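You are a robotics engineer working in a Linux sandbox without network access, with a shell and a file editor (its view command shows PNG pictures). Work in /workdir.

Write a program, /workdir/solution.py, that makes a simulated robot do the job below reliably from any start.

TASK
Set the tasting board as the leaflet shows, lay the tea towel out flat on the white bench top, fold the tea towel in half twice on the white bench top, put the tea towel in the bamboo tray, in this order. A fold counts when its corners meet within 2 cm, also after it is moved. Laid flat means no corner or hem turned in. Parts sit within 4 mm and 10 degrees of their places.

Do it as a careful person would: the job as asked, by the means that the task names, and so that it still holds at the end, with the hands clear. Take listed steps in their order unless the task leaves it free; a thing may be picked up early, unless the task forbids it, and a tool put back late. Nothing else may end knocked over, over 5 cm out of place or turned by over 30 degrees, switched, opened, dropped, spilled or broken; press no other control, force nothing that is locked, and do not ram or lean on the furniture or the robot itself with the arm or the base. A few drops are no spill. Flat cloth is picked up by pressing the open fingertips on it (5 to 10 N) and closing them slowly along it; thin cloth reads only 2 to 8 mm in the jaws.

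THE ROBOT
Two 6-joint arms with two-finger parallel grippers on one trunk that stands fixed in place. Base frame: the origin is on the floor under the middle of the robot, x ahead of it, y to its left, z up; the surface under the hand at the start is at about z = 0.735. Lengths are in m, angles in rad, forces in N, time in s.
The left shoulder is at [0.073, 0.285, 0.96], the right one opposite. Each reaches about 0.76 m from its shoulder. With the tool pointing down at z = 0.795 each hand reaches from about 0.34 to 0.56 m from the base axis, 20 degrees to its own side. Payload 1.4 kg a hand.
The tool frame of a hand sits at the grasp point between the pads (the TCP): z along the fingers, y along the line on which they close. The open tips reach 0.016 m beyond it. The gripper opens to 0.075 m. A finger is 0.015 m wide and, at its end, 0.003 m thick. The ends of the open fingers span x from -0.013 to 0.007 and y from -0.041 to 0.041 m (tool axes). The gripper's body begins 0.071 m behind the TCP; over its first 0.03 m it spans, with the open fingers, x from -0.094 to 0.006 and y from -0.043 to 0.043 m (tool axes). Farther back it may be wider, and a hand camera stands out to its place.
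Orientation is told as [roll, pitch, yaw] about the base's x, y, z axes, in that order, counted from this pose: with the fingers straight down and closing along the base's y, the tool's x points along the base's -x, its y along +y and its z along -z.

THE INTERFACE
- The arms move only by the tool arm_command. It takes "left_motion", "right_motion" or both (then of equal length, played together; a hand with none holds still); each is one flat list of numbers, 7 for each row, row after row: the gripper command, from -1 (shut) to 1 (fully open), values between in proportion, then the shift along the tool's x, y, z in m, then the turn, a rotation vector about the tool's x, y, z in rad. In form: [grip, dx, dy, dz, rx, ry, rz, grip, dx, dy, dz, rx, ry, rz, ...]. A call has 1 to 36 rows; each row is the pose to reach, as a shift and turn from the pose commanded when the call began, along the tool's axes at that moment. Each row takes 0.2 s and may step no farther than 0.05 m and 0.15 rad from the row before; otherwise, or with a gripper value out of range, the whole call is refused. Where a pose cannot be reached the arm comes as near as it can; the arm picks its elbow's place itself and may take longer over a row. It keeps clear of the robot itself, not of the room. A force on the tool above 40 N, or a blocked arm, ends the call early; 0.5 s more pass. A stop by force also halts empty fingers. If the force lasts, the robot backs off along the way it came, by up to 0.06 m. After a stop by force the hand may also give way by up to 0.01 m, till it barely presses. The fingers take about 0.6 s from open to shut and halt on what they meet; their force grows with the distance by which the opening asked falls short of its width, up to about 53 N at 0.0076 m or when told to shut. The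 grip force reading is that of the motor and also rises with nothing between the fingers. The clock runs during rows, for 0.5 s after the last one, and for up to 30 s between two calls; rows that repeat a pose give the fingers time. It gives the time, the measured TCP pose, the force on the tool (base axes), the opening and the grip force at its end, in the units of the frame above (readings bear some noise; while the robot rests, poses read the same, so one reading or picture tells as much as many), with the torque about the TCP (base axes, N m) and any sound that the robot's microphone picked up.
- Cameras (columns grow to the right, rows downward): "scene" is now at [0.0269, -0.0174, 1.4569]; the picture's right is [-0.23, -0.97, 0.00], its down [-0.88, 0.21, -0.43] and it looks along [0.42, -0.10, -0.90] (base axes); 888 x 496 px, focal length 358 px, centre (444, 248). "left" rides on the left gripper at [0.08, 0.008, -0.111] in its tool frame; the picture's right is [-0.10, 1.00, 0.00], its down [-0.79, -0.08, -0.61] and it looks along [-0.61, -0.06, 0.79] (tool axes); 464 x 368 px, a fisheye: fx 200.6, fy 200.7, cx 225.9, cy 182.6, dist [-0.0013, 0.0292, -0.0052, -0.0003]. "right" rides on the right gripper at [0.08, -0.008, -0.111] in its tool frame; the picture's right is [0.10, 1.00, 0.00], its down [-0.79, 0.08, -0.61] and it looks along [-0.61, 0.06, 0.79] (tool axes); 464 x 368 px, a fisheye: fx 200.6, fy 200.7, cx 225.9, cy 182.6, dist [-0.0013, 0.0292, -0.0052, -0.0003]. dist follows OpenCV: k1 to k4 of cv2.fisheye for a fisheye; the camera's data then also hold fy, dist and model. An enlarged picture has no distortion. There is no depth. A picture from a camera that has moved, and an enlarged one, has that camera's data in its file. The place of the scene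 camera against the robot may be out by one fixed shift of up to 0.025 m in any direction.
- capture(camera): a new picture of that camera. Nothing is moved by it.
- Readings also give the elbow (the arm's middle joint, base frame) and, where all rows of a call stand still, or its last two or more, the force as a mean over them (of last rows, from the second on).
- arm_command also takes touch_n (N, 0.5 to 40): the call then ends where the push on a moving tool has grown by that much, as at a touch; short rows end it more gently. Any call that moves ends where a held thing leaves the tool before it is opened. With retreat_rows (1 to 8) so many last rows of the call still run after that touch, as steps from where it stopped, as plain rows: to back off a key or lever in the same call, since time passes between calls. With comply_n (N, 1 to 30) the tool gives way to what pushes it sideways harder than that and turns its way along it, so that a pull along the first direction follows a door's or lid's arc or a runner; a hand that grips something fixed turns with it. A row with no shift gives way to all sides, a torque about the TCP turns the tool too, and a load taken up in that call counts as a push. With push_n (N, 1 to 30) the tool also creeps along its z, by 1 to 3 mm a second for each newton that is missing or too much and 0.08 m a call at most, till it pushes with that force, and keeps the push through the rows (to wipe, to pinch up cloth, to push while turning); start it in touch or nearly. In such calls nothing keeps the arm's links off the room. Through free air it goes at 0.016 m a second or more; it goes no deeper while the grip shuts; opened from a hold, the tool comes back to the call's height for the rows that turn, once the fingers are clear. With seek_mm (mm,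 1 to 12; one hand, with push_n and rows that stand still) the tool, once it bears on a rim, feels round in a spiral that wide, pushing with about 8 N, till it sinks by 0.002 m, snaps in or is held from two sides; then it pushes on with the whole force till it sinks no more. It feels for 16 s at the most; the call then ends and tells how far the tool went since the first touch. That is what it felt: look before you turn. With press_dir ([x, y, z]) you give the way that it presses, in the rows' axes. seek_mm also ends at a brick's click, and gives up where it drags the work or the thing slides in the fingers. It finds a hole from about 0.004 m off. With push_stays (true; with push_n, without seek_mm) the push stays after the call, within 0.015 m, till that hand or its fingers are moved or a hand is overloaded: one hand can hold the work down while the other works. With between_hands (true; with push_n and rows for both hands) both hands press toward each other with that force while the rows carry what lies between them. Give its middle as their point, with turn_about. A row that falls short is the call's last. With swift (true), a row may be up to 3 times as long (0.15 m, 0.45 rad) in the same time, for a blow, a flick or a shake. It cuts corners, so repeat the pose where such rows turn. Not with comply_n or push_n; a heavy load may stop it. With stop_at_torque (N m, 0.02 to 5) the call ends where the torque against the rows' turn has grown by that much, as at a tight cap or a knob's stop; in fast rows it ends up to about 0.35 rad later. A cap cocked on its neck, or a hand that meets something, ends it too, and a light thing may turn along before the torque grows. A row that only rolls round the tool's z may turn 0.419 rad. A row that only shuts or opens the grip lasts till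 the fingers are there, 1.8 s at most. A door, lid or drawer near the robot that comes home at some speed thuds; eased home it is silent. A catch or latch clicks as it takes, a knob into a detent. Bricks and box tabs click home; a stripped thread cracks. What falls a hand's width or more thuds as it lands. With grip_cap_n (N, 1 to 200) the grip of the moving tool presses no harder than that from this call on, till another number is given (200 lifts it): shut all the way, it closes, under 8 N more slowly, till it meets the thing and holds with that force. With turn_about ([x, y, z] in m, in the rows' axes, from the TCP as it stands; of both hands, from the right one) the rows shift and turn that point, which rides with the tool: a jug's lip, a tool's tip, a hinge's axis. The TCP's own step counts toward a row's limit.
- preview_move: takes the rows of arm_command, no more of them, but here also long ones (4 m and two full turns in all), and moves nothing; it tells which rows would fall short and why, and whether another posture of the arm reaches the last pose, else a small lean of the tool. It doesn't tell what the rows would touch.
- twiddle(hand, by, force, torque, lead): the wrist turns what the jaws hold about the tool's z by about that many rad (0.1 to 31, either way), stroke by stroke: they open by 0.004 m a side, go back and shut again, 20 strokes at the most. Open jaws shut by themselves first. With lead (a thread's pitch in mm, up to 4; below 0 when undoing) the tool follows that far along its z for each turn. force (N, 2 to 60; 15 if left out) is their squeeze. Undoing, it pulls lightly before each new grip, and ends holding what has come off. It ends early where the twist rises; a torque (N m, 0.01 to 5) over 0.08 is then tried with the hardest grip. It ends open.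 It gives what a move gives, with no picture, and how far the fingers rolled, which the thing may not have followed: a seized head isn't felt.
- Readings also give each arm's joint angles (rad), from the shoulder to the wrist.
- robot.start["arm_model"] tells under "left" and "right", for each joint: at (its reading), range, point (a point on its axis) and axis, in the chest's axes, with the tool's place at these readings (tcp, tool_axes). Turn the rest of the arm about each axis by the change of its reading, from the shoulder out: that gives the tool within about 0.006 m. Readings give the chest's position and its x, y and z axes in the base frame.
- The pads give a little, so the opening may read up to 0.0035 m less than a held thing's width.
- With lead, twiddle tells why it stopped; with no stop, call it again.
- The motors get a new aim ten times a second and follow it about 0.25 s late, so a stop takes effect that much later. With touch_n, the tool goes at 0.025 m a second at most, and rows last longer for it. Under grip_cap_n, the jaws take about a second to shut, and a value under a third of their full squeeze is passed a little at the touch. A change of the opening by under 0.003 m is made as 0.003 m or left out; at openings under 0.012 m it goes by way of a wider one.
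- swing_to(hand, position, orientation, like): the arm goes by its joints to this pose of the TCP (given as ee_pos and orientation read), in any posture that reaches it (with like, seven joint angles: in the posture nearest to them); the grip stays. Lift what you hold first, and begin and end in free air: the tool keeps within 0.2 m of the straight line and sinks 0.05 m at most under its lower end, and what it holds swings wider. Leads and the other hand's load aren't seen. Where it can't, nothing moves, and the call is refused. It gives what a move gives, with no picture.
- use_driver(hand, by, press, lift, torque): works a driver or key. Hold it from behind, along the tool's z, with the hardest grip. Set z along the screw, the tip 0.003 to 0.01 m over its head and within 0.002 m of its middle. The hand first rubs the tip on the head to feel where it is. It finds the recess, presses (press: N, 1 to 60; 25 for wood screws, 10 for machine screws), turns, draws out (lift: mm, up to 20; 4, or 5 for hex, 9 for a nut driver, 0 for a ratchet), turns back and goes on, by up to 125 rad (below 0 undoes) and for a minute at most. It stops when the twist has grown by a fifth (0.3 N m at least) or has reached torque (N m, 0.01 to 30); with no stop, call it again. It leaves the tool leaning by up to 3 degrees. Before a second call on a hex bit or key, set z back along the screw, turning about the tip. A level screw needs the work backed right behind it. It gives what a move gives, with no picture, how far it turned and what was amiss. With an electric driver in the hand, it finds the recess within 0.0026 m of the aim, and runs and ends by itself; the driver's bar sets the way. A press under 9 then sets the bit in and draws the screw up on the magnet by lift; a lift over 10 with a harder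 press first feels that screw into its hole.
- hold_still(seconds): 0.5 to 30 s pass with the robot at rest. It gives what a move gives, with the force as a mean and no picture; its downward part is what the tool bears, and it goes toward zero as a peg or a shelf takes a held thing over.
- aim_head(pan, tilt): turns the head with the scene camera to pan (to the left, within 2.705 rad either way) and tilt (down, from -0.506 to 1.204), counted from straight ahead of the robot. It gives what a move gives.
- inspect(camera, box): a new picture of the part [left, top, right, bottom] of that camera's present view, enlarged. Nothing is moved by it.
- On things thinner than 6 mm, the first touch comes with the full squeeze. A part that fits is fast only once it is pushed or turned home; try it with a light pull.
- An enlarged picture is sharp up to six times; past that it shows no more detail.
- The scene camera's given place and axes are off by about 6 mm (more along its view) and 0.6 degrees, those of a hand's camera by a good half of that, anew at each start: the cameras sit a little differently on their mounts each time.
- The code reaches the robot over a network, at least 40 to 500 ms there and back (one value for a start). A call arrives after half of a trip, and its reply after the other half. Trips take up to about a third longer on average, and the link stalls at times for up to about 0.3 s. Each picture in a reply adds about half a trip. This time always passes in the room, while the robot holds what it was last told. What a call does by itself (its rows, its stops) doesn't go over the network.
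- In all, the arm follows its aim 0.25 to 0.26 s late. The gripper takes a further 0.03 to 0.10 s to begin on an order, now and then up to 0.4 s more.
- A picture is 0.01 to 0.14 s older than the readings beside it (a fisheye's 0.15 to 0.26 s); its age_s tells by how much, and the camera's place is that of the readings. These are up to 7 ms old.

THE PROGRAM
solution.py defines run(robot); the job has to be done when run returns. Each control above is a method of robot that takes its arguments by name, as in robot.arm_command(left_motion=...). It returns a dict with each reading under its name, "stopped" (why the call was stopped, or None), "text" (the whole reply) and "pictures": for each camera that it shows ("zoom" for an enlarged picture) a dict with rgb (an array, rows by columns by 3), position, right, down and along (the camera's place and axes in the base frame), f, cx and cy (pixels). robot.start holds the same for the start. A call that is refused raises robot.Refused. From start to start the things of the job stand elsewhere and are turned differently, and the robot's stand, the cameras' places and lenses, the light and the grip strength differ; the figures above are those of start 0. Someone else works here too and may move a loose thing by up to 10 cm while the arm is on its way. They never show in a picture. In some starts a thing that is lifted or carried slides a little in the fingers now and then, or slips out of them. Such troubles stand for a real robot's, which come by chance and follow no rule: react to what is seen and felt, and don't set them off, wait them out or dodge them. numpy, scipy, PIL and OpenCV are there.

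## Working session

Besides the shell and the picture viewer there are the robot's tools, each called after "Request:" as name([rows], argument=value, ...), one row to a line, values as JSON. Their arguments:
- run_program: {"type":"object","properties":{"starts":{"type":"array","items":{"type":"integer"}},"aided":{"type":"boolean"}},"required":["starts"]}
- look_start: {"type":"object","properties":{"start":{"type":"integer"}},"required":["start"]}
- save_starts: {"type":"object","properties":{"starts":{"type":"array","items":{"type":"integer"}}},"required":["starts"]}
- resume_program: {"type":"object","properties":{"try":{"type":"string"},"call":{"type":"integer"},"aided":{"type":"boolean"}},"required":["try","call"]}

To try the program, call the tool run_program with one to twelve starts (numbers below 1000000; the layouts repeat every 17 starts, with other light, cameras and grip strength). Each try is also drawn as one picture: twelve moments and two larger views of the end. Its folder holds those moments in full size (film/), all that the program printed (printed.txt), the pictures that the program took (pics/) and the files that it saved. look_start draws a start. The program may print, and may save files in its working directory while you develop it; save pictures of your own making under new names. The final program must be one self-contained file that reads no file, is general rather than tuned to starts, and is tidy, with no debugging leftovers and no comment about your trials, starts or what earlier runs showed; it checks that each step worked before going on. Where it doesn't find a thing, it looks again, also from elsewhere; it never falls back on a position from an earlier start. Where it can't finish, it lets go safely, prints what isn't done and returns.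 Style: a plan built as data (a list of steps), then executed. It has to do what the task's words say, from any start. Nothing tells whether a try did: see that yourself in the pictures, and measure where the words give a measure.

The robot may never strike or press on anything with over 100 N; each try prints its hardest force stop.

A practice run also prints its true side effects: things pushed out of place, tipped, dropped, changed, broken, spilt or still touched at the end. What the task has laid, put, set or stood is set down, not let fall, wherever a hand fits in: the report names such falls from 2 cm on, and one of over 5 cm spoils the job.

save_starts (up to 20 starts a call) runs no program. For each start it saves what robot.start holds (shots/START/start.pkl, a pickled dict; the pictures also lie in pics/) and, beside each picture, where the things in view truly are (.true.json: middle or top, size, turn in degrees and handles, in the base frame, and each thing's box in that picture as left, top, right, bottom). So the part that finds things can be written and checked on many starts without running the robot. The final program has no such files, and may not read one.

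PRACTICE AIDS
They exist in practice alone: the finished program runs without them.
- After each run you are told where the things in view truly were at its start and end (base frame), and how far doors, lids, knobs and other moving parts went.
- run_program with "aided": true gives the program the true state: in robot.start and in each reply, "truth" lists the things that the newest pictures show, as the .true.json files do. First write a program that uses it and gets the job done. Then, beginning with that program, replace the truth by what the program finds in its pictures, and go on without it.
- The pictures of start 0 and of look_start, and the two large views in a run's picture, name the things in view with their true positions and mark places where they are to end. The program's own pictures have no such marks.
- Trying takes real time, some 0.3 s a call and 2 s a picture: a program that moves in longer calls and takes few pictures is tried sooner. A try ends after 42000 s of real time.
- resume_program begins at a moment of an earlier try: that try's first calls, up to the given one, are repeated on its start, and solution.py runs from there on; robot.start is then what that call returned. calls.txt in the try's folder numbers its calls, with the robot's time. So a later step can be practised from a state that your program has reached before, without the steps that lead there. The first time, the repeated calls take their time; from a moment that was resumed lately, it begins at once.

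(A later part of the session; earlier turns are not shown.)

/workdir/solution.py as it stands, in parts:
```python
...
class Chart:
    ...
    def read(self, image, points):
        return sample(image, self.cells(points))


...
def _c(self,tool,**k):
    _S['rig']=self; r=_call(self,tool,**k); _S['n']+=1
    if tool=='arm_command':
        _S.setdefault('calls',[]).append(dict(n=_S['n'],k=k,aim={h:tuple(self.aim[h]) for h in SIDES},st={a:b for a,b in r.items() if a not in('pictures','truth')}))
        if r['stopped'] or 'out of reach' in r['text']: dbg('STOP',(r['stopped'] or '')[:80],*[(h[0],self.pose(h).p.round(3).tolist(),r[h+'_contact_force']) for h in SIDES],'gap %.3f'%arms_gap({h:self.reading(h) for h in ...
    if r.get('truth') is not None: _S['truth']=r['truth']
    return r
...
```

Request:
run_program(starts=[188,189,190,191,192,193,194,197,198,200,201,202], aided=true)

```text
start 188: the program ran to its end; ended at 45 s after 46 calls; force stops 0; side effects: tasting pot is still touched; picture: runs/017_start188/film.png
truly, at the start (base frame, m): tasting board middle [0.475, -0.365, 0.743], turned -85.0 degrees; clay teapot middle [0.29, -0.153, 0.759], turned 73.0 degrees; teapot lid middle [0.228, -0.459, 0.748], turned -110.0 degrees; tasting cup middle [0.267, -0.269, 0.752], turned -103.0 degrees; tasting cup middle [0.339, -0.586, 0.752], turned 37.0 degrees; tasting cup middle [0.316, -0.412, 0.752], turned 160.0 degrees; tea towel middle [0.433, -0.137, 0.75], its own corners [[0.47, -0.029, 0.736], [0.407, -0.106, 0.736], [0.47, -0.221, 0.736], [0.481, -0.086, 0.736]], 33% lying open; white bench top top [0.52, -0.11, 0.735], turned -90.0 degrees; bamboo tray top [0.36, 0.225, 0.739], turned -90.0 degrees; bamboo tray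 middle [0.36, 0.225, 0.746], turned -90.0 degrees; leaflet middle [0.714, -0.387, 0.868], turned -91.0 degrees
truly, at the end (base frame, m): tasting board middle [0.475, -0.365, 0.743], turned -85.0 degrees; clay teapot middle [0.29, -0.153, 0.759], turned 73.0 degrees; teapot lid middle [0.228, -0.459, 0.748], turned -110.0 degrees; tasting cup middle [0.267, -0.269, 0.752], turned -103.0 degrees; tasting cup middle [0.339, -0.586, 0.752], turned 37.0 degrees; tasting cup middle [0.316, -0.412, 0.752], turned 160.0 degrees; tea towel middle [0.433, -0.137, 0.75], its own corners [[0.47, -0.029, 0.736], [0.407, -0.106, 0.736], [0.47, -0.221, 0.736], [0.481, -0.086, 0.736]], 33% lying open; white bench top top [0.52, -0.11, 0.735], turned -90.0 degrees; bamboo tray top [0.36, 0.225, 0.739], turned -90.0 degrees; bamboo tray middle [0.36, 0.225, 0.746], turned -90.0 degrees
lution.py", line 2362, in main
    ok=carry_out(job,step._replace(tries=12) if step.action is spread else step._replace(tries=3) if step.tries==2 else step)
  File "solution.py", line 2280, in carry_out
    step.action(job, *step.arguments)
    ~~~~~~~~~~~^^^^^^^^^^^^^^^^^^^^^^
  File "solution.py", line 1557, in place_part
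    set_in_seat(job, grasp, seat)
    ~~~~~~~~~~~^^^^^^^^^^^^^^^^^^
  File "solution.py", line 1514, in set_in_seat
    carry(job, hand, goal(kind.drop + 0.02))
    ~~~~~^^^^^^^^^^^^^^^^^^^^^^^^^^^^^^^^^^^
TypeError: carry() missing 1 required positional argument: 'stages'

real 59 clock 44.5 calls 46

start 189: the program ran to its end; ended at 43 s after 45 calls; force stops 0; side effects: tasting pot is still touched; picture: runs/017_start189/film.png
truly, at the start (base frame, m): tasting board middle [0.577, -0.36, 0.743], turned -93.0 degrees; clay teapot middle [0.409, -0.286, 0.759], turned -109.0 degrees; teapot lid middle [0.44, -0.147, 0.748], turned -139.0 degrees; tasting cup middle [0.323, -0.537, 0.752], turned 159.0 degrees; tasting cup middle [0.362, -0.068, 0.752], turned 98.0 degrees; tasting cup middle [0.331, -0.423, 0.752], turned 111.0 degrees; tea towel middle [0.494, 0.007, 0.749], its own corners [[0.49, 0.129, 0.736], [0.442, 0.027, 0.736], [0.551, -0.079, 0.736], [0.539, 0.075, 0.736]], 31% lying open; white bench top top [0.62, -0.01, 0.735], turned -90.0 degrees; bamboo tray top [0.46, 0.325, 0.739], turned -90.0 degrees; dosing cup middle [0.47, -0.85, 0.754], turned -90.0 degrees; bamboo tray middle [0.46, 0.325, 0.746], turned -90.0 degrees; dosing cup middle [0.54, -0.86, 0.754], turned -90.0 degrees
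truly, at the end (base frame, m): tasting board middle [0.577, -0.36, 0.743], turned -93.0 degrees; clay teapot middle [0.408, -0.286, 0.759], turned -110.0 degrees; teapot lid middle [0.44, -0.147, 0.748], turned -139.0 degrees; tasting cup middle [0.323, -0.537, 0.752], turned 159.0 degrees; tasting cup middle [0.362, -0.068, 0.752], turned 98.0 degrees; tasting cup middle [0.331, -0.423, 0.752], turned 111.0 degrees; tea towel middle [0.494, 0.007, 0.749], its own corners [[0.49, 0.129, 0.736], [0.442, 0.027, 0.736], [0.551, -0.079, 0.736], [0.539, 0.075, 0.736]], 31% lying open; white bench top top [0.62, -0.01, 0.735], turned -90.0 degrees; bamboo tray top [0.46, 0.325, 0.739], turned -90.0 degrees; leaflet middle [0.798, -0.333, 0.868], turned -97.0 degrees
lution.py", line 2362, in main
    ok=carry_out(job,step._replace(tries=12) if step.action is spread else step._replace(tries=3) if step.tries==2 else step)
  File "solution.py", line 2280, in carry_out
    step.action(job, *step.arguments)
    ~~~~~~~~~~~^^^^^^^^^^^^^^^^^^^^^^
  File "solution.py", line 1557, in place_part
    set_in_seat(job, grasp, seat)
    ~~~~~~~~~~~^^^^^^^^^^^^^^^^^^
  File "solution.py", line 1514, in set_in_seat
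    carry(job, hand, goal(kind.drop + 0.02))
    ~~~~~^^^^^^^^^^^^^^^^^^^^^^^^^^^^^^^^^^^
TypeError: carry() missing 1 required positional argument: 'stages'

real 61 clock 43.0 calls 45

start 190: the program ran to its end; ended at 44 s after 44 calls; force stops 0; side effects: tasting pot is still touched; picture: runs/017_start190/film.png
truly, at the start (base frame, m): tasting board middle [0.556, -0.256, 0.743], turned -97.0 degrees; clay teapot middle [0.399, -0.103, 0.759], turned -90.0 degrees; teapot lid middle [0.383, -0.39, 0.748], turned -79.0 degrees; tasting cup middle [0.397, -0.281, 0.752], turned -70.0 degrees; tasting cup middle [0.313, -0.231, 0.752], turned -104.0 degrees; tasting cup middle [0.338, -0.504, 0.752], turned 117.0 degrees; tea towel middle [0.555, 0.071, 0.749], its own corners [[0.573, 0.199, 0.736], [0.509, 0.095, 0.736], [0.577, -0.025, 0.736], [0.617, 0.094, 0.736]], 35% lying open; white bench top top [0.62, 0.04, 0.735], turned -90.0 degrees; bamboo tray top [0.46, 0.375, 0.739], turned -90.0 degrees; bamboo tray middle [0.46, 0.375, 0.746], turned -90.0 degrees; dosing cup middle [0.47, -0.8, 0.754], turned -90.0 degrees; dosing cup middle [0.54, -0.81, 0.754], turned -90.0 degrees; dosing cup middle [0.465, -0.87, 0.754], turned -90.0 degrees; dosing cup middle [0.61, -0.81, 0.754], turned -90.0 degrees
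truly, at the end (base frame, m): tasting board middle [0.556, -0.256, 0.743], turned -97.0 degrees; clay teapot middle [0.398, -0.103, 0.759], turned -90.0 degrees; teapot lid middle [0.383, -0.39, 0.748], turned -79.0 degrees; tasting cup middle [0.397, -0.281, 0.752], turned -70.0 degrees; tasting cup middle [0.313, -0.231, 0.752], turned -104.0 degrees; tasting cup middle [0.338, -0.504, 0.752], turned 117.0 degrees; tea towel middle [0.555, 0.071, 0.749], its own corners [[0.573, 0.199, 0.736], [0.509, 0.095, 0.736], [0.577, -0.025, 0.736], [0.617, 0.094, 0.736]], 35% lying open; bamboo tray top [0.46, 0.375, 0.739], turned -90.0 degrees; leaflet middle [0.802, -0.309, 0.868], turned -94.0 degrees
lution.py", line 2362, in main
    ok=carry_out(job,step._replace(tries=12) if step.action is spread else step._replace(tries=3) if step.tries==2 else step)
  File "solution.py", line 2280, in carry_out
    step.action(job, *step.arguments)
    ~~~~~~~~~~~^^^^^^^^^^^^^^^^^^^^^^
  File "solution.py", line 1557, in place_part
    set_in_seat(job, grasp, seat)
    ~~~~~~~~~~~^^^^^^^^^^^^^^^^^^
  File "solution.py", line 1514, in set_in_seat
    carry(job, hand, goal(kind.drop + 0.02))
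    ~~~~~^^^^^^^^^^^^^^^^^^^^^^^^^^^^^^^^^^^
TypeError: carry() missing 1 required positional argument: 'stages'

real 61 clock 44.2 calls 44

start 191: the program ran to its end; ended at 37 s after 44 calls; force stops 0; side effects: tasting pot is still touched; picture: runs/017_start191/film.png
truly, at the start (base frame, m): tasting board middle [0.51, -0.305, 0.743], turned -103.0 degrees; clay teapot middle [0.367, -0.268, 0.759], turned -95.0 degrees; teapot lid middle [0.352, -0.449, 0.748], turned -165.0 degrees; tasting cup middle [0.278, -0.165, 0.752], turned 171.0 degrees; tasting cup middle [0.276, -0.255, 0.752], turned -40.0 degrees; tasting cup middle [0.267, -0.462, 0.752], turned -27.0 degrees; tea towel middle [0.461, -0.006, 0.75], its own corners [[0.495, 0.115, 0.736], [0.422, 0.025, 0.736], [0.474, -0.104, 0.736], [0.529, 0.009, 0.736]], 31% lying open; white bench top top [0.57, -0.01, 0.735], turned -90.0 degrees; bamboo tray top [0.41, 0.325, 0.739], turned -90.0 degrees; bamboo tray middle [0.41, 0.325, 0.746], turned -90.0 degrees
truly, at the end (base frame, m): tasting board middle [0.51, -0.305, 0.743], turned -103.0 degrees; clay teapot middle [0.365, -0.268, 0.759], turned -95.0 degrees; teapot lid middle [0.352, -0.449, 0.748], turned -165.0 degrees; tasting cup middle [0.278, -0.165, 0.752], turned 171.0 degrees; tasting cup middle [0.276, -0.255, 0.752], turned -40.0 degrees; tasting cup middle [0.267, -0.462, 0.752], turned -27.0 degrees; tea towel middle [0.461, -0.006, 0.75], its own corners [[0.495, 0.115, 0.736], [0.422, 0.025, 0.736], [0.474, -0.104, 0.736], [0.529, 0.009, 0.736]], 31% lying open; white bench top top [0.57, -0.01, 0.735], turned -90.0 degrees; bamboo tray top [0.41, 0.325, 0.739], turned -90.0 degrees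; leaflet middle [0.782, -0.308, 0.868], turned -96.0 degrees
lution.py", line 2362, in main
    ok=carry_out(job,step._replace(tries=12) if step.action is spread else step._replace(tries=3) if step.tries==2 else step)
  File "solution.py", line 2280, in carry_out
    step.action(job, *step.arguments)
    ~~~~~~~~~~~^^^^^^^^^^^^^^^^^^^^^^
  File "solution.py", line 1557, in place_part
    set_in_seat(job, grasp, seat)
    ~~~~~~~~~~~^^^^^^^^^^^^^^^^^^
  File "solution.py", line 1514, in set_in_seat
    carry(job, hand, goal(kind.drop + 0.02))
    ~~~~~^^^^^^^^^^^^^^^^^^^^^^^^^^^^^^^^^^^
TypeError: carry() missing 1 required positional argument: 'stages'

real 54 clock 36.8 calls 44

start 192: the program ran to its end; ended at 38 s after 45 calls; force stops 0; side effects: tasting pot is still touched; picture: runs/017_start192/film.png
truly, at the start (base frame, m): tasting board middle [0.454, -0.219, 0.743], turned -92.0 degrees; clay teapot middle [0.318, -0.077, 0.759], turned 92.0 degrees; teapot lid middle [0.326, -0.301, 0.748], turned -109.0 degrees; tasting cup middle [0.21, -0.14, 0.752], turned -38.0 degrees; tasting cup middle [0.381, -0.417, 0.752], turned 83.0 degrees; tasting cup middle [0.228, -0.303, 0.752], turned -11.0 degrees; tea towel middle [0.467, 0.081, 0.751], its own corners [[0.465, 0.196, 0.736], [0.42, 0.104, 0.736], [0.512, -0.022, 0.736], [0.537, 0.136, 0.736]], 30% lying open; white bench top top [0.52, 0.09, 0.735], turned -90.0 degrees; bamboo tray top [0.36, 0.425, 0.739], turned -90.0 degrees; bamboo tray middle [0.36, 0.425, 0.746], turned -90.0 degrees; dosing cup middle [0.37, -0.75, 0.754], turned -90.0 degrees; dosing cup middle [0.44, -0.76, 0.754], turned -90.0 degrees; dosing cup middle [0.365, -0.82, 0.754], turned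 -90.0 degrees
truly, at the end (base frame, m): tasting board middle [0.454, -0.219, 0.743], turned -92.0 degrees; clay teapot middle [0.318, -0.077, 0.759], turned 92.0 degrees; teapot lid middle [0.326, -0.301, 0.748], turned -109.0 degrees; tasting cup middle [0.21, -0.14, 0.752], turned -38.0 degrees; tasting cup middle [0.381, -0.417, 0.752], turned 83.0 degrees; tasting cup middle [0.228, -0.303, 0.752], turned -11.0 degrees; tea towel middle [0.467, 0.081, 0.751], its own corners [[0.465, 0.196, 0.736], [0.42, 0.104, 0.736], [0.512, -0.022, 0.736], [0.537, 0.136, 0.736]], 30% lying open; white bench top top [0.52, 0.09, 0.735], turned -90.0 degrees; bamboo tray top [0.36, 0.425, 0.739], turned -90.0 degrees; bamboo tray middle [0.36, 0.425, 0.746], turned -90.0 degrees; leaflet middle [0.699, -0.237, 0.868], turned -90.0 degrees
lution.py", line 2362, in main
    ok=carry_out(job,step._replace(tries=12) if step.action is spread else step._replace(tries=3) if step.tries==2 else step)
  File "solution.py", line 2280, in carry_out
    step.action(job, *step.arguments)
    ~~~~~~~~~~~^^^^^^^^^^^^^^^^^^^^^^
  File "solution.py", line 1557, in place_part
    set_in_seat(job, grasp, seat)
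    ~~~~~~~~~~~^^^^^^^^^^^^^^^^^^
  File "solution.py", line 1514, in set_in_seat
    carry(job, hand, goal(kind.drop + 0.02))
    ~~~~~^^^^^^^^^^^^^^^^^^^^^^^^^^^^^^^^^^^
TypeError: carry() missing 1 required positional argument: 'stages'

real 54 clock 38.0 calls 45

start 193: the program ran to its end; ended at 45 s after 44 calls; force stops 0; side effects: tasting pot is still touched; picture: runs/017_start193/film.png
truly, at the start (base frame, m): tasting board middle [0.563, -0.323, 0.743], turned -97.0 degrees; clay teapot middle [0.423, -0.266, 0.759], turned -94.0 degrees; teapot lid middle [0.359, -0.389, 0.748], turned -101.0 degrees; tasting cup middle [0.399, -0.083, 0.752], turned -21.0 degrees; tasting cup middle [0.474, -0.497, 0.752], turned 151.0 degrees; tasting cup middle [0.323, -0.502, 0.752], turned -160.0 degrees; tea towel middle [0.54, -0.087, 0.751], its own corners [[0.554, 0.031, 0.736], [0.495, -0.063, 0.736], [0.579, -0.19, 0.736], [0.593, -0.04, 0.736]], 31% lying open; white bench top top [0.62, -0.06, 0.735], turned -90.0 degrees; bamboo tray top [0.46, 0.275, 0.739], turned -90.0 degrees; bamboo tray middle [0.46, 0.275, 0.746], turned -90.0 degrees; leaflet middle [0.784, -0.361, 0.868], turned -88.0 degrees
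truly, at the end (base frame, m): tasting board middle [0.563, -0.323, 0.743], turned -97.0 degrees; clay teapot middle [0.423, -0.265, 0.759], turned -94.0 degrees; teapot lid middle [0.359, -0.389, 0.748], turned -101.0 degrees; tasting cup middle [0.399, -0.083, 0.752], turned -21.0 degrees; tasting cup middle [0.474, -0.497, 0.752], turned 151.0 degrees; tasting cup middle [0.323, -0.502, 0.752], turned -160.0 degrees; tea towel middle [0.54, -0.087, 0.751], its own corners [[0.554, 0.031, 0.736], [0.495, -0.063, 0.736], [0.579, -0.19, 0.736], [0.593, -0.04, 0.736]], 31% lying open; white bench top top [0.62, -0.06, 0.735], turned -90.0 degrees; bamboo tray top [0.46, 0.275, 0.739], turned -90.0 degrees; leaflet middle [0.784, -0.361, 0.868], turned -88.0 degrees
lution.py", line 2362, in main
    ok=carry_out(job,step._replace(tries=12) if step.action is spread else step._replace(tries=3) if step.tries==2 else step)
  File "solution.py", line 2280, in carry_out
    step.action(job, *step.arguments)
    ~~~~~~~~~~~^^^^^^^^^^^^^^^^^^^^^^
  File "solution.py", line 1557, in place_part
    set_in_seat(job, grasp, seat)
    ~~~~~~~~~~~^^^^^^^^^^^^^^^^^^
  File "solution.py", line 1514, in set_in_seat
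    carry(job, hand, goal(kind.drop + 0.02))
    ~~~~~^^^^^^^^^^^^^^^^^^^^^^^^^^^^^^^^^^^
TypeError: carry() missing 1 required positional argument: 'stages'

real 60 clock 44.9 calls 44

start 194: the program ran to its end; ended at 39 s after 44 calls; force stops 0; side effects: tasting pot is still touched; picture: runs/017_start194/film.png
truly, at the start (base frame, m): tasting board middle [0.464, -0.47, 0.743], turned -76.0 degrees; clay teapot middle [0.354, -0.272, 0.759], turned -110.0 degrees; teapot lid middle [0.306, -0.45, 0.748], turned 131.0 degrees; tasting cup middle [0.225, -0.311, 0.752], turned 73.0 degrees; tasting cup middle [0.226, -0.413, 0.752], turned -117.0 degrees; tasting cup middle [0.227, -0.514, 0.752], turned -15.0 degrees; tea towel middle [0.388, -0.131, 0.75], its own corners [[0.363, -0.009, 0.736], [0.356, -0.121, 0.736], [0.439, -0.196, 0.736], [0.44, -0.088, 0.736]], 33% lying open; white bench top top [0.52, -0.06, 0.735], turned -90.0 degrees; bamboo tray top [0.36, 0.275, 0.739], turned -90.0 degrees; bamboo tray middle [0.36, 0.275, 0.746], turned -90.0 degrees
truly, at the end (base frame, m): tasting board middle [0.464, -0.47, 0.743], turned -76.0 degrees; clay teapot middle [0.353, -0.272, 0.759], turned -110.0 degrees; teapot lid middle [0.306, -0.45, 0.748], turned 131.0 degrees; tasting cup middle [0.225, -0.311, 0.752], turned 73.0 degrees; tasting cup middle [0.226, -0.413, 0.752], turned -117.0 degrees; tasting cup middle [0.227, -0.514, 0.752], turned -15.0 degrees; tea towel middle [0.388, -0.131, 0.75], its own corners [[0.363, -0.009, 0.736], [0.356, -0.121, 0.736], [0.439, -0.196, 0.736], [0.44, -0.088, 0.736]], 33% lying open; white bench top top [0.52, -0.06, 0.735], turned -90.0 degrees; bamboo tray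 top [0.36, 0.275, 0.739], turned -90.0 degrees; leaflet middle [0.735, -0.417, 0.868], turned -82.0 degrees
lution.py", line 2362, in main
    ok=carry_out(job,step._replace(tries=12) if step.action is spread else step._replace(tries=3) if step.tries==2 else step)
  File "solution.py", line 2280, in carry_out
    step.action(job, *step.arguments)
    ~~~~~~~~~~~^^^^^^^^^^^^^^^^^^^^^^
  File "solution.py", line 1557, in place_part
    set_in_seat(job, grasp, seat)
    ~~~~~~~~~~~^^^^^^^^^^^^^^^^^^
  File "solution.py", line 1514, in set_in_seat
    carry(job, hand, goal(kind.drop + 0.02))
    ~~~~~^^^^^^^^^^^^^^^^^^^^^^^^^^^^^^^^^^^
TypeError: carry() missing 1 required positional argument: 'stages'

real 55 clock 39.3 calls 44

start 197: the program ran to its end; ended at 49 s after 44 calls; force stops 0; side effects: tasting pot is still touched; picture: runs/017_start197/film.png
truly, at the start (base frame, m): tasting board middle [0.477, -0.236, 0.743], turned -99.0 degrees; clay teapot middle [0.327, -0.193, 0.759], turned -92.0 degrees; teapot lid middle [0.239, -0.316, 0.748], turned 21.0 degrees; tasting cup middle [0.242, -0.056, 0.752], turned 104.0 degrees; tasting cup middle [0.327, -0.492, 0.752], turned -169.0 degrees; tasting cup middle [0.228, -0.466, 0.752], turned 19.0 degrees; tea towel middle [0.439, 0.057, 0.751], its own corners [[0.431, 0.174, 0.736], [0.421, 0.066, 0.736], [0.491, -0.022, 0.736], [0.488, 0.104, 0.736]], 30% lying open; white bench top top [0.52, 0.04, 0.735], turned -90.0 degrees; bamboo tray top [0.36, 0.375, 0.739], turned -90.0 degrees; bamboo tray middle [0.36, 0.375, 0.746], turned -90.0 degrees; dosing cup middle [0.37, -0.8, 0.754], turned -90.0 degrees
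truly, at the end (base frame, m): tasting board middle [0.477, -0.236, 0.743], turned -99.0 degrees; clay teapot middle [0.327, -0.193, 0.759], turned -92.0 degrees; teapot lid middle [0.239, -0.316, 0.748], turned 21.0 degrees; tasting cup middle [0.242, -0.056, 0.752], turned 104.0 degrees; tasting cup middle [0.327, -0.492, 0.752], turned -169.0 degrees; tasting cup middle [0.228, -0.466, 0.752], turned 19.0 degrees; tea towel middle [0.439, 0.057, 0.751], its own corners [[0.431, 0.174, 0.736], [0.421, 0.066, 0.736], [0.491, -0.022, 0.736], [0.488, 0.104, 0.736]], 30% lying open; white bench top top [0.52, 0.04, 0.735], turned -90.0 degrees; bamboo tray top [0.36, 0.375, 0.739], turned -90.0 degrees; leaflet middle [0.723, -0.246, 0.868], turned -81.0 degrees; bamboo tray middle [0.36, 0.375, 0.746], turned -90.0 degrees
lution.py", line 2362, in main
    ok=carry_out(job,step._replace(tries=12) if step.action is spread else step._replace(tries=3) if step.tries==2 else step)
  File "solution.py", line 2280, in carry_out
    step.action(job, *step.arguments)
    ~~~~~~~~~~~^^^^^^^^^^^^^^^^^^^^^^
  File "solution.py", line 1557, in place_part
    set_in_seat(job, grasp, seat)
    ~~~~~~~~~~~^^^^^^^^^^^^^^^^^^
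  File "solution.py", line 1514, in set_in_seat
    carry(job, hand, goal(kind.drop + 0.02))
    ~~~~~^^^^^^^^^^^^^^^^^^^^^^^^^^^^^^^^^^^
TypeError: carry() missing 1 required positional argument: 'stages'

real 65 clock 49.1 calls 44

start 198: the program ran to its end; ended at 53 s after 45 calls; force stops 0; side effects: tasting pot is still touched; picture: runs/017_start198/film.png
truly, at the start (base frame, m): tasting board middle [0.561, -0.282, 0.743], turned 75.0 degrees; clay teapot middle [0.396, -0.295, 0.759], turned -88.0 degrees; teapot lid middle [0.477, -0.469, 0.748], turned -117.0 degrees; tasting cup middle [0.311, -0.306, 0.752], turned 6.0 degrees; tasting cup middle [0.36, -0.142, 0.752], turned 50.0 degrees; tasting cup middle [0.314, -0.404, 0.752], turned 152.0 degrees; tea towel middle [0.496, 0.007, 0.751], its own corners [[0.495, 0.127, 0.736], [0.472, 0.019, 0.736], [0.547, -0.096, 0.736], [0.538, 0.072, 0.736]], 30% lying open; white bench top top [0.62, -0.01, 0.735], turned -90.0 degrees; bamboo tray top [0.46, 0.325, 0.739], turned -90.0 degrees; bamboo tray middle [0.46, 0.325, 0.746], turned -90.0 degrees; dosing cup middle [0.47, -0.85, 0.754], turned -90.0 degrees; dosing cup middle [0.54, -0.86, 0.754], turned -90.0 degrees
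truly, at the end (base frame, m): tasting board middle [0.561, -0.282, 0.743], turned 75.0 degrees; clay teapot middle [0.395, -0.295, 0.759], turned -88.0 degrees; teapot lid middle [0.477, -0.469, 0.748], turned -117.0 degrees; tasting cup middle [0.311, -0.306, 0.752], turned 6.0 degrees; tasting cup middle [0.36, -0.142, 0.752], turned 50.0 degrees; tasting cup middle [0.314, -0.404, 0.752], turned 152.0 degrees; tea towel middle [0.496, 0.007, 0.751], its own corners [[0.495, 0.127, 0.736], [0.472, 0.019, 0.736], [0.547, -0.096, 0.736], [0.538, 0.072, 0.736]], 30% lying open; white bench top top [0.62, -0.01, 0.735], turned -90.0 degrees; bamboo tray top [0.46, 0.325, 0.739], turned -90.0 degrees; leaflet middle [0.84, -0.305, 0.868], turned -88.0 degrees
lution.py", line 2362, in main
    ok=carry_out(job,step._replace(tries=12) if step.action is spread else step._replace(tries=3) if step.tries==2 else step)
  File "solution.py", line 2280, in carry_out
    step.action(job, *step.arguments)
    ~~~~~~~~~~~^^^^^^^^^^^^^^^^^^^^^^
  File "solution.py", line 1557, in place_part
    set_in_seat(job, grasp, seat)
    ~~~~~~~~~~~^^^^^^^^^^^^^^^^^^
  File "solution.py", line 1514, in set_in_seat
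    carry(job, hand, goal(kind.drop + 0.02))
    ~~~~~^^^^^^^^^^^^^^^^^^^^^^^^^^^^^^^^^^^
TypeError: carry() missing 1 required positional argument: 'stages'

real 66 clock 53.0 calls 45

start 200: the program ran to its end; ended at 33 s after 44 calls; force stops 0; side effects: tasting pot is still touched; picture: runs/017_start200/film.png
truly, at the start (base frame, m): tasting board middle [0.572, -0.409, 0.743], turned -86.0 degrees; clay teapot middle [0.427, -0.34, 0.759], turned -73.0 degrees; teapot lid middle [0.442, -0.463, 0.748], turned -80.0 degrees; tasting cup middle [0.347, -0.443, 0.752], turned 82.0 degrees; tasting cup middle [0.413, -0.109, 0.752], turned 161.0 degrees; tasting cup middle [0.429, -0.556, 0.752], turned -171.0 degrees; tea towel middle [0.486, -0.088, 0.75], its own corners [[0.458, 0.033, 0.736], [0.443, -0.075, 0.736], [0.553, -0.178, 0.736], [0.517, -0.034, 0.736]], 31% lying open; white bench top top [0.62, -0.06, 0.735], turned -90.0 degrees; bamboo tray top [0.46, 0.275, 0.739], turned -90.0 degrees; bamboo tray middle [0.46, 0.275, 0.746], turned -90.0 degrees
truly, at the end (base frame, m): tasting board middle [0.572, -0.409, 0.743], turned -86.0 degrees; clay teapot middle [0.426, -0.34, 0.759], turned -72.0 degrees; teapot lid middle [0.442, -0.463, 0.748], turned -80.0 degrees; tasting cup middle [0.347, -0.443, 0.752], turned 82.0 degrees; tasting cup middle [0.413, -0.109, 0.752], turned 161.0 degrees; tasting cup middle [0.429, -0.556, 0.752], turned -171.0 degrees; tea towel middle [0.486, -0.088, 0.75], its own corners [[0.458, 0.033, 0.736], [0.443, -0.075, 0.736], [0.553, -0.178, 0.736], [0.517, -0.034, 0.736]], 31% lying open; white bench top top [0.62, -0.06, 0.735], turned -90.0 degrees; bamboo tray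 top [0.46, 0.275, 0.739], turned -90.0 degrees; leaflet middle [0.819, -0.392, 0.868], turned -79.0 degrees
lution.py", line 2362, in main
    ok=carry_out(job,step._replace(tries=12) if step.action is spread else step._replace(tries=3) if step.tries==2 else step)
  File "solution.py", line 2280, in carry_out
    step.action(job, *step.arguments)
    ~~~~~~~~~~~^^^^^^^^^^^^^^^^^^^^^^
  File "solution.py", line 1557, in place_part
    set_in_seat(job, grasp, seat)
    ~~~~~~~~~~~^^^^^^^^^^^^^^^^^^
  File "solution.py", line 1514, in set_in_seat
    carry(job, hand, goal(kind.drop + 0.02))
    ~~~~~^^^^^^^^^^^^^^^^^^^^^^^^^^^^^^^^^^^
TypeError: carry() missing 1 required positional argument: 'stages'

real 58 clock 33.3 calls 44

start 201: the program ran to its end; ended at 43 s after 46 calls; force stops 0; side effects: tasting pot is still touched; picture: runs/017_start201/film.png
truly, at the start (base frame, m): tasting board middle [0.514, -0.411, 0.743], turned -87.0 degrees; clay teapot middle [0.366, -0.133, 0.759], turned 106.0 degrees; teapot lid middle [0.382, -0.469, 0.748], turned -164.0 degrees; tasting cup middle [0.366, -0.242, 0.752], turned -98.0 degrees; tasting cup middle [0.279, -0.293, 0.752], turned 46.0 degrees; tasting cup middle [0.383, -0.358, 0.752], turned 170.0 degrees; tea towel middle [0.512, -0.002, 0.751], its own corners [[0.503, 0.116, 0.736], [0.467, 0.011, 0.736], [0.57, -0.088, 0.736], [0.57, 0.045, 0.736]], 29% lying open; white bench top top [0.57, -0.01, 0.735], turned -90.0 degrees; bamboo tray top [0.41, 0.325, 0.739], turned -90.0 degrees; bamboo tray middle [0.41, 0.325, 0.746], turned -90.0 degrees
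truly, at the end (base frame, m): tasting board middle [0.514, -0.411, 0.743], turned -87.0 degrees; clay teapot middle [0.364, -0.133, 0.759], turned 106.0 degrees; teapot lid middle [0.382, -0.469, 0.748], turned -164.0 degrees; tasting cup middle [0.366, -0.242, 0.752], turned -98.0 degrees; tasting cup middle [0.279, -0.293, 0.752], turned 46.0 degrees; tasting cup middle [0.383, -0.358, 0.752], turned 170.0 degrees; tea towel middle [0.512, -0.002, 0.751], its own corners [[0.503, 0.116, 0.736], [0.467, 0.011, 0.736], [0.57, -0.088, 0.736], [0.57, 0.045, 0.736]], 29% lying open; white bench top top [0.57, -0.01, 0.735], turned -90.0 degrees; bamboo tray top [0.41, 0.325, 0.739], turned -90.0 degrees
lution.py", line 2362, in main
    ok=carry_out(job,step._replace(tries=12) if step.action is spread else step._replace(tries=3) if step.tries==2 else step)
  File "solution.py", line 2280, in carry_out
    step.action(job, *step.arguments)
    ~~~~~~~~~~~^^^^^^^^^^^^^^^^^^^^^^
  File "solution.py", line 1557, in place_part
    set_in_seat(job, grasp, seat)
    ~~~~~~~~~~~^^^^^^^^^^^^^^^^^^
  File "solution.py", line 1514, in set_in_seat
    carry(job, hand, goal(kind.drop + 0.02))
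    ~~~~~^^^^^^^^^^^^^^^^^^^^^^^^^^^^^^^^^^^
TypeError: carry() missing 1 required positional argument: 'stages'

real 62 clock 42.9 calls 46

start 202: the program ran to its end; ended at 51 s after 44 calls; force stops 0; side effects: tasting pot is still touched; picture: runs/017_start202/film.png
truly, at the start (base frame, m): tasting board middle [0.502, -0.309, 0.743], turned -81.0 degrees; clay teapot middle [0.351, -0.274, 0.759], turned -94.0 degrees; teapot lid middle [0.484, -0.516, 0.748], turned 110.0 degrees; tasting cup middle [0.357, -0.09, 0.752], turned 56.0 degrees; tasting cup middle [0.262, -0.293, 0.752], turned -41.0 degrees; tasting cup middle [0.343, -0.388, 0.752], turned -80.0 degrees; tea towel middle [0.411, 0.036, 0.751], its own corners [[0.429, 0.148, 0.737], [0.376, 0.063, 0.736], [0.457, -0.059, 0.736], [0.489, 0.076, 0.742]], 25% lying open; white bench top top [0.57, -0.01, 0.735], turned -90.0 degrees; bamboo tray top [0.41, 0.325, 0.739], turned -90.0 degrees; bamboo tray middle [0.41, 0.325, 0.746], turned -90.0 degrees
truly, at the end (base frame, m): tasting board middle [0.502, -0.309, 0.743], turned -81.0 degrees; clay teapot middle [0.348, -0.273, 0.759], turned -95.0 degrees; teapot lid middle [0.484, -0.516, 0.748], turned 110.0 degrees; tasting cup middle [0.357, -0.09, 0.752], turned 56.0 degrees; tasting cup middle [0.262, -0.293, 0.752], turned -41.0 degrees; tasting cup middle [0.343, -0.388, 0.752], turned -80.0 degrees; tea towel middle [0.411, 0.036, 0.751], its own corners [[0.429, 0.148, 0.737], [0.376, 0.063, 0.736], [0.457, -0.059, 0.736], [0.489, 0.076, 0.742]], 25% lying open; white bench top top [0.57, -0.01, 0.735], turned -90.0 degrees; bamboo tray top [0.41, 0.325, 0.739], turned -90.0 degrees;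 leaflet middle [0.754, -0.287, 0.868], turned -89.0 degrees
lution.py", line 2362, in main
    ok=carry_out(job,step._replace(tries=12) if step.action is spread else step._replace(tries=3) if step.tries==2 else step)
  File "solution.py", line 2280, in carry_out
    step.action(job, *step.arguments)
    ~~~~~~~~~~~^^^^^^^^^^^^^^^^^^^^^^
  File "solution.py", line 1557, in place_part
    set_in_seat(job, grasp, seat)
    ~~~~~~~~~~~^^^^^^^^^^^^^^^^^^
  File "solution.py", line 1514, in set_in_seat
    carry(job, hand, goal(kind.drop + 0.02))
    ~~~~~^^^^^^^^^^^^^^^^^^^^^^^^^^^^^^^^^^^
TypeError: carry() missing 1 required positional argument: 'stages'

real 66 clock 50.4 calls 44
```

```bash
cd /workdir/dev; sed -i 's/\bcarry(job, pinches/move_held(job, pinches/' ../src/j_towel.py; grep -n "carry(\|move_held(" ../src/*.py | cut -c1-120; cat build.py; cat >> build.py <<'E'

import ast as _ast, collections as _c
_t=_ast.parse(''.join(open(f).read()+'\n' for f in sorted(__import__('glob').glob('/workdir/src/*.py'))))
_n=[x.name for x in _t.body if isinstance(x,(_ast.FunctionDef,_ast.ClassDef))]+[t.id for x in _t.body if isinstance(x,_ast.Assign) for T in x.targets for t in _ast.walk(T) if isinstance(t,_ast.Name)]
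_d=[k for k,v in _c.Counter(_n).items() if v>1]
assert not _d,('DUPLICATE NAMES',_d)
E
python3 build.py x2.py; python3 mock.py 189; python3 -m pyflakes ../solution.py 2>&1 | head
```

```text
../src/g_tea.py:161:def carry(job, hand, place):
../src/g_tea.py:181:    carry(job, hand, place.shifted(0.02 * UP))
../src/g_tea.py:231:    carry(job, hand, goal(kind.drop + 0.02))
../src/g_tea.py:239:            carry(job, hand, goal(kind.drop + 0.02))
../src/j_towel.py:191:def move_held(job, pinches, start, stages):
../src/j_towel.py:205:    move_held(job, pinches, start, [(at(start, z), 0.0) for z in np.linspace(BENCH_Z + 0.04, top[2
../src/j_towel.py:209:    move_held(job, pinches, start, [(top + share * (points[0] - top), share * turn) for share in (
../src/j_towel.py:211:    move_held(job, pinches, start, [(point, turn) for point in points[1:]])
"""build.py [final | extra.py ...]: joins src/ into solution.py"""
import sys,glob,re
src='\n\n'.join(open(f).read() for f in sorted(glob.glob('/workdir/src/*.py')))
if sys.argv[1:]==['final']:
    src=re.sub(r'(?m)^ *(else:\n *)?dbg\(.*\n(?= *\S|\n)',lambda m:'',src) if False else src
    src=re.sub(r'(?m)^( *)else:\n\1    dbg\(.*\n(?!\1    )','',src)
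    src=re.sub(r'(?m)^ *dbg\(.*\n','',src)
else:
    src+='\n\n'+open('/workdir/dev/hook.py').read()+''.join('\n\n'+open(f).read() for f in sys.argv[1:])
compile(src,'solution.py','exec')
open('/workdir/solution.py','w').write(src); print(len(src.splitlines()),'lines')
2366 lines
189 [ 0.45  -0.005] 0.0 heap[slack 0.56 gap -7 clear 12 ['hang_and_lay', 'pinch', 'push_on'] 1s] far[slack 0.41 gap 25 clear 0  0s] f1[slack 0.07 gap 28 clear 39  1s] [ 0.47 -0.07] 0 f2[slack 0.31 gap 355 clear 74  1s] [ 0.37 -0.03] 30 tray[slack 0.64 gap 317 clear 31  0s] 
python3.13: No module named pyflakes
```

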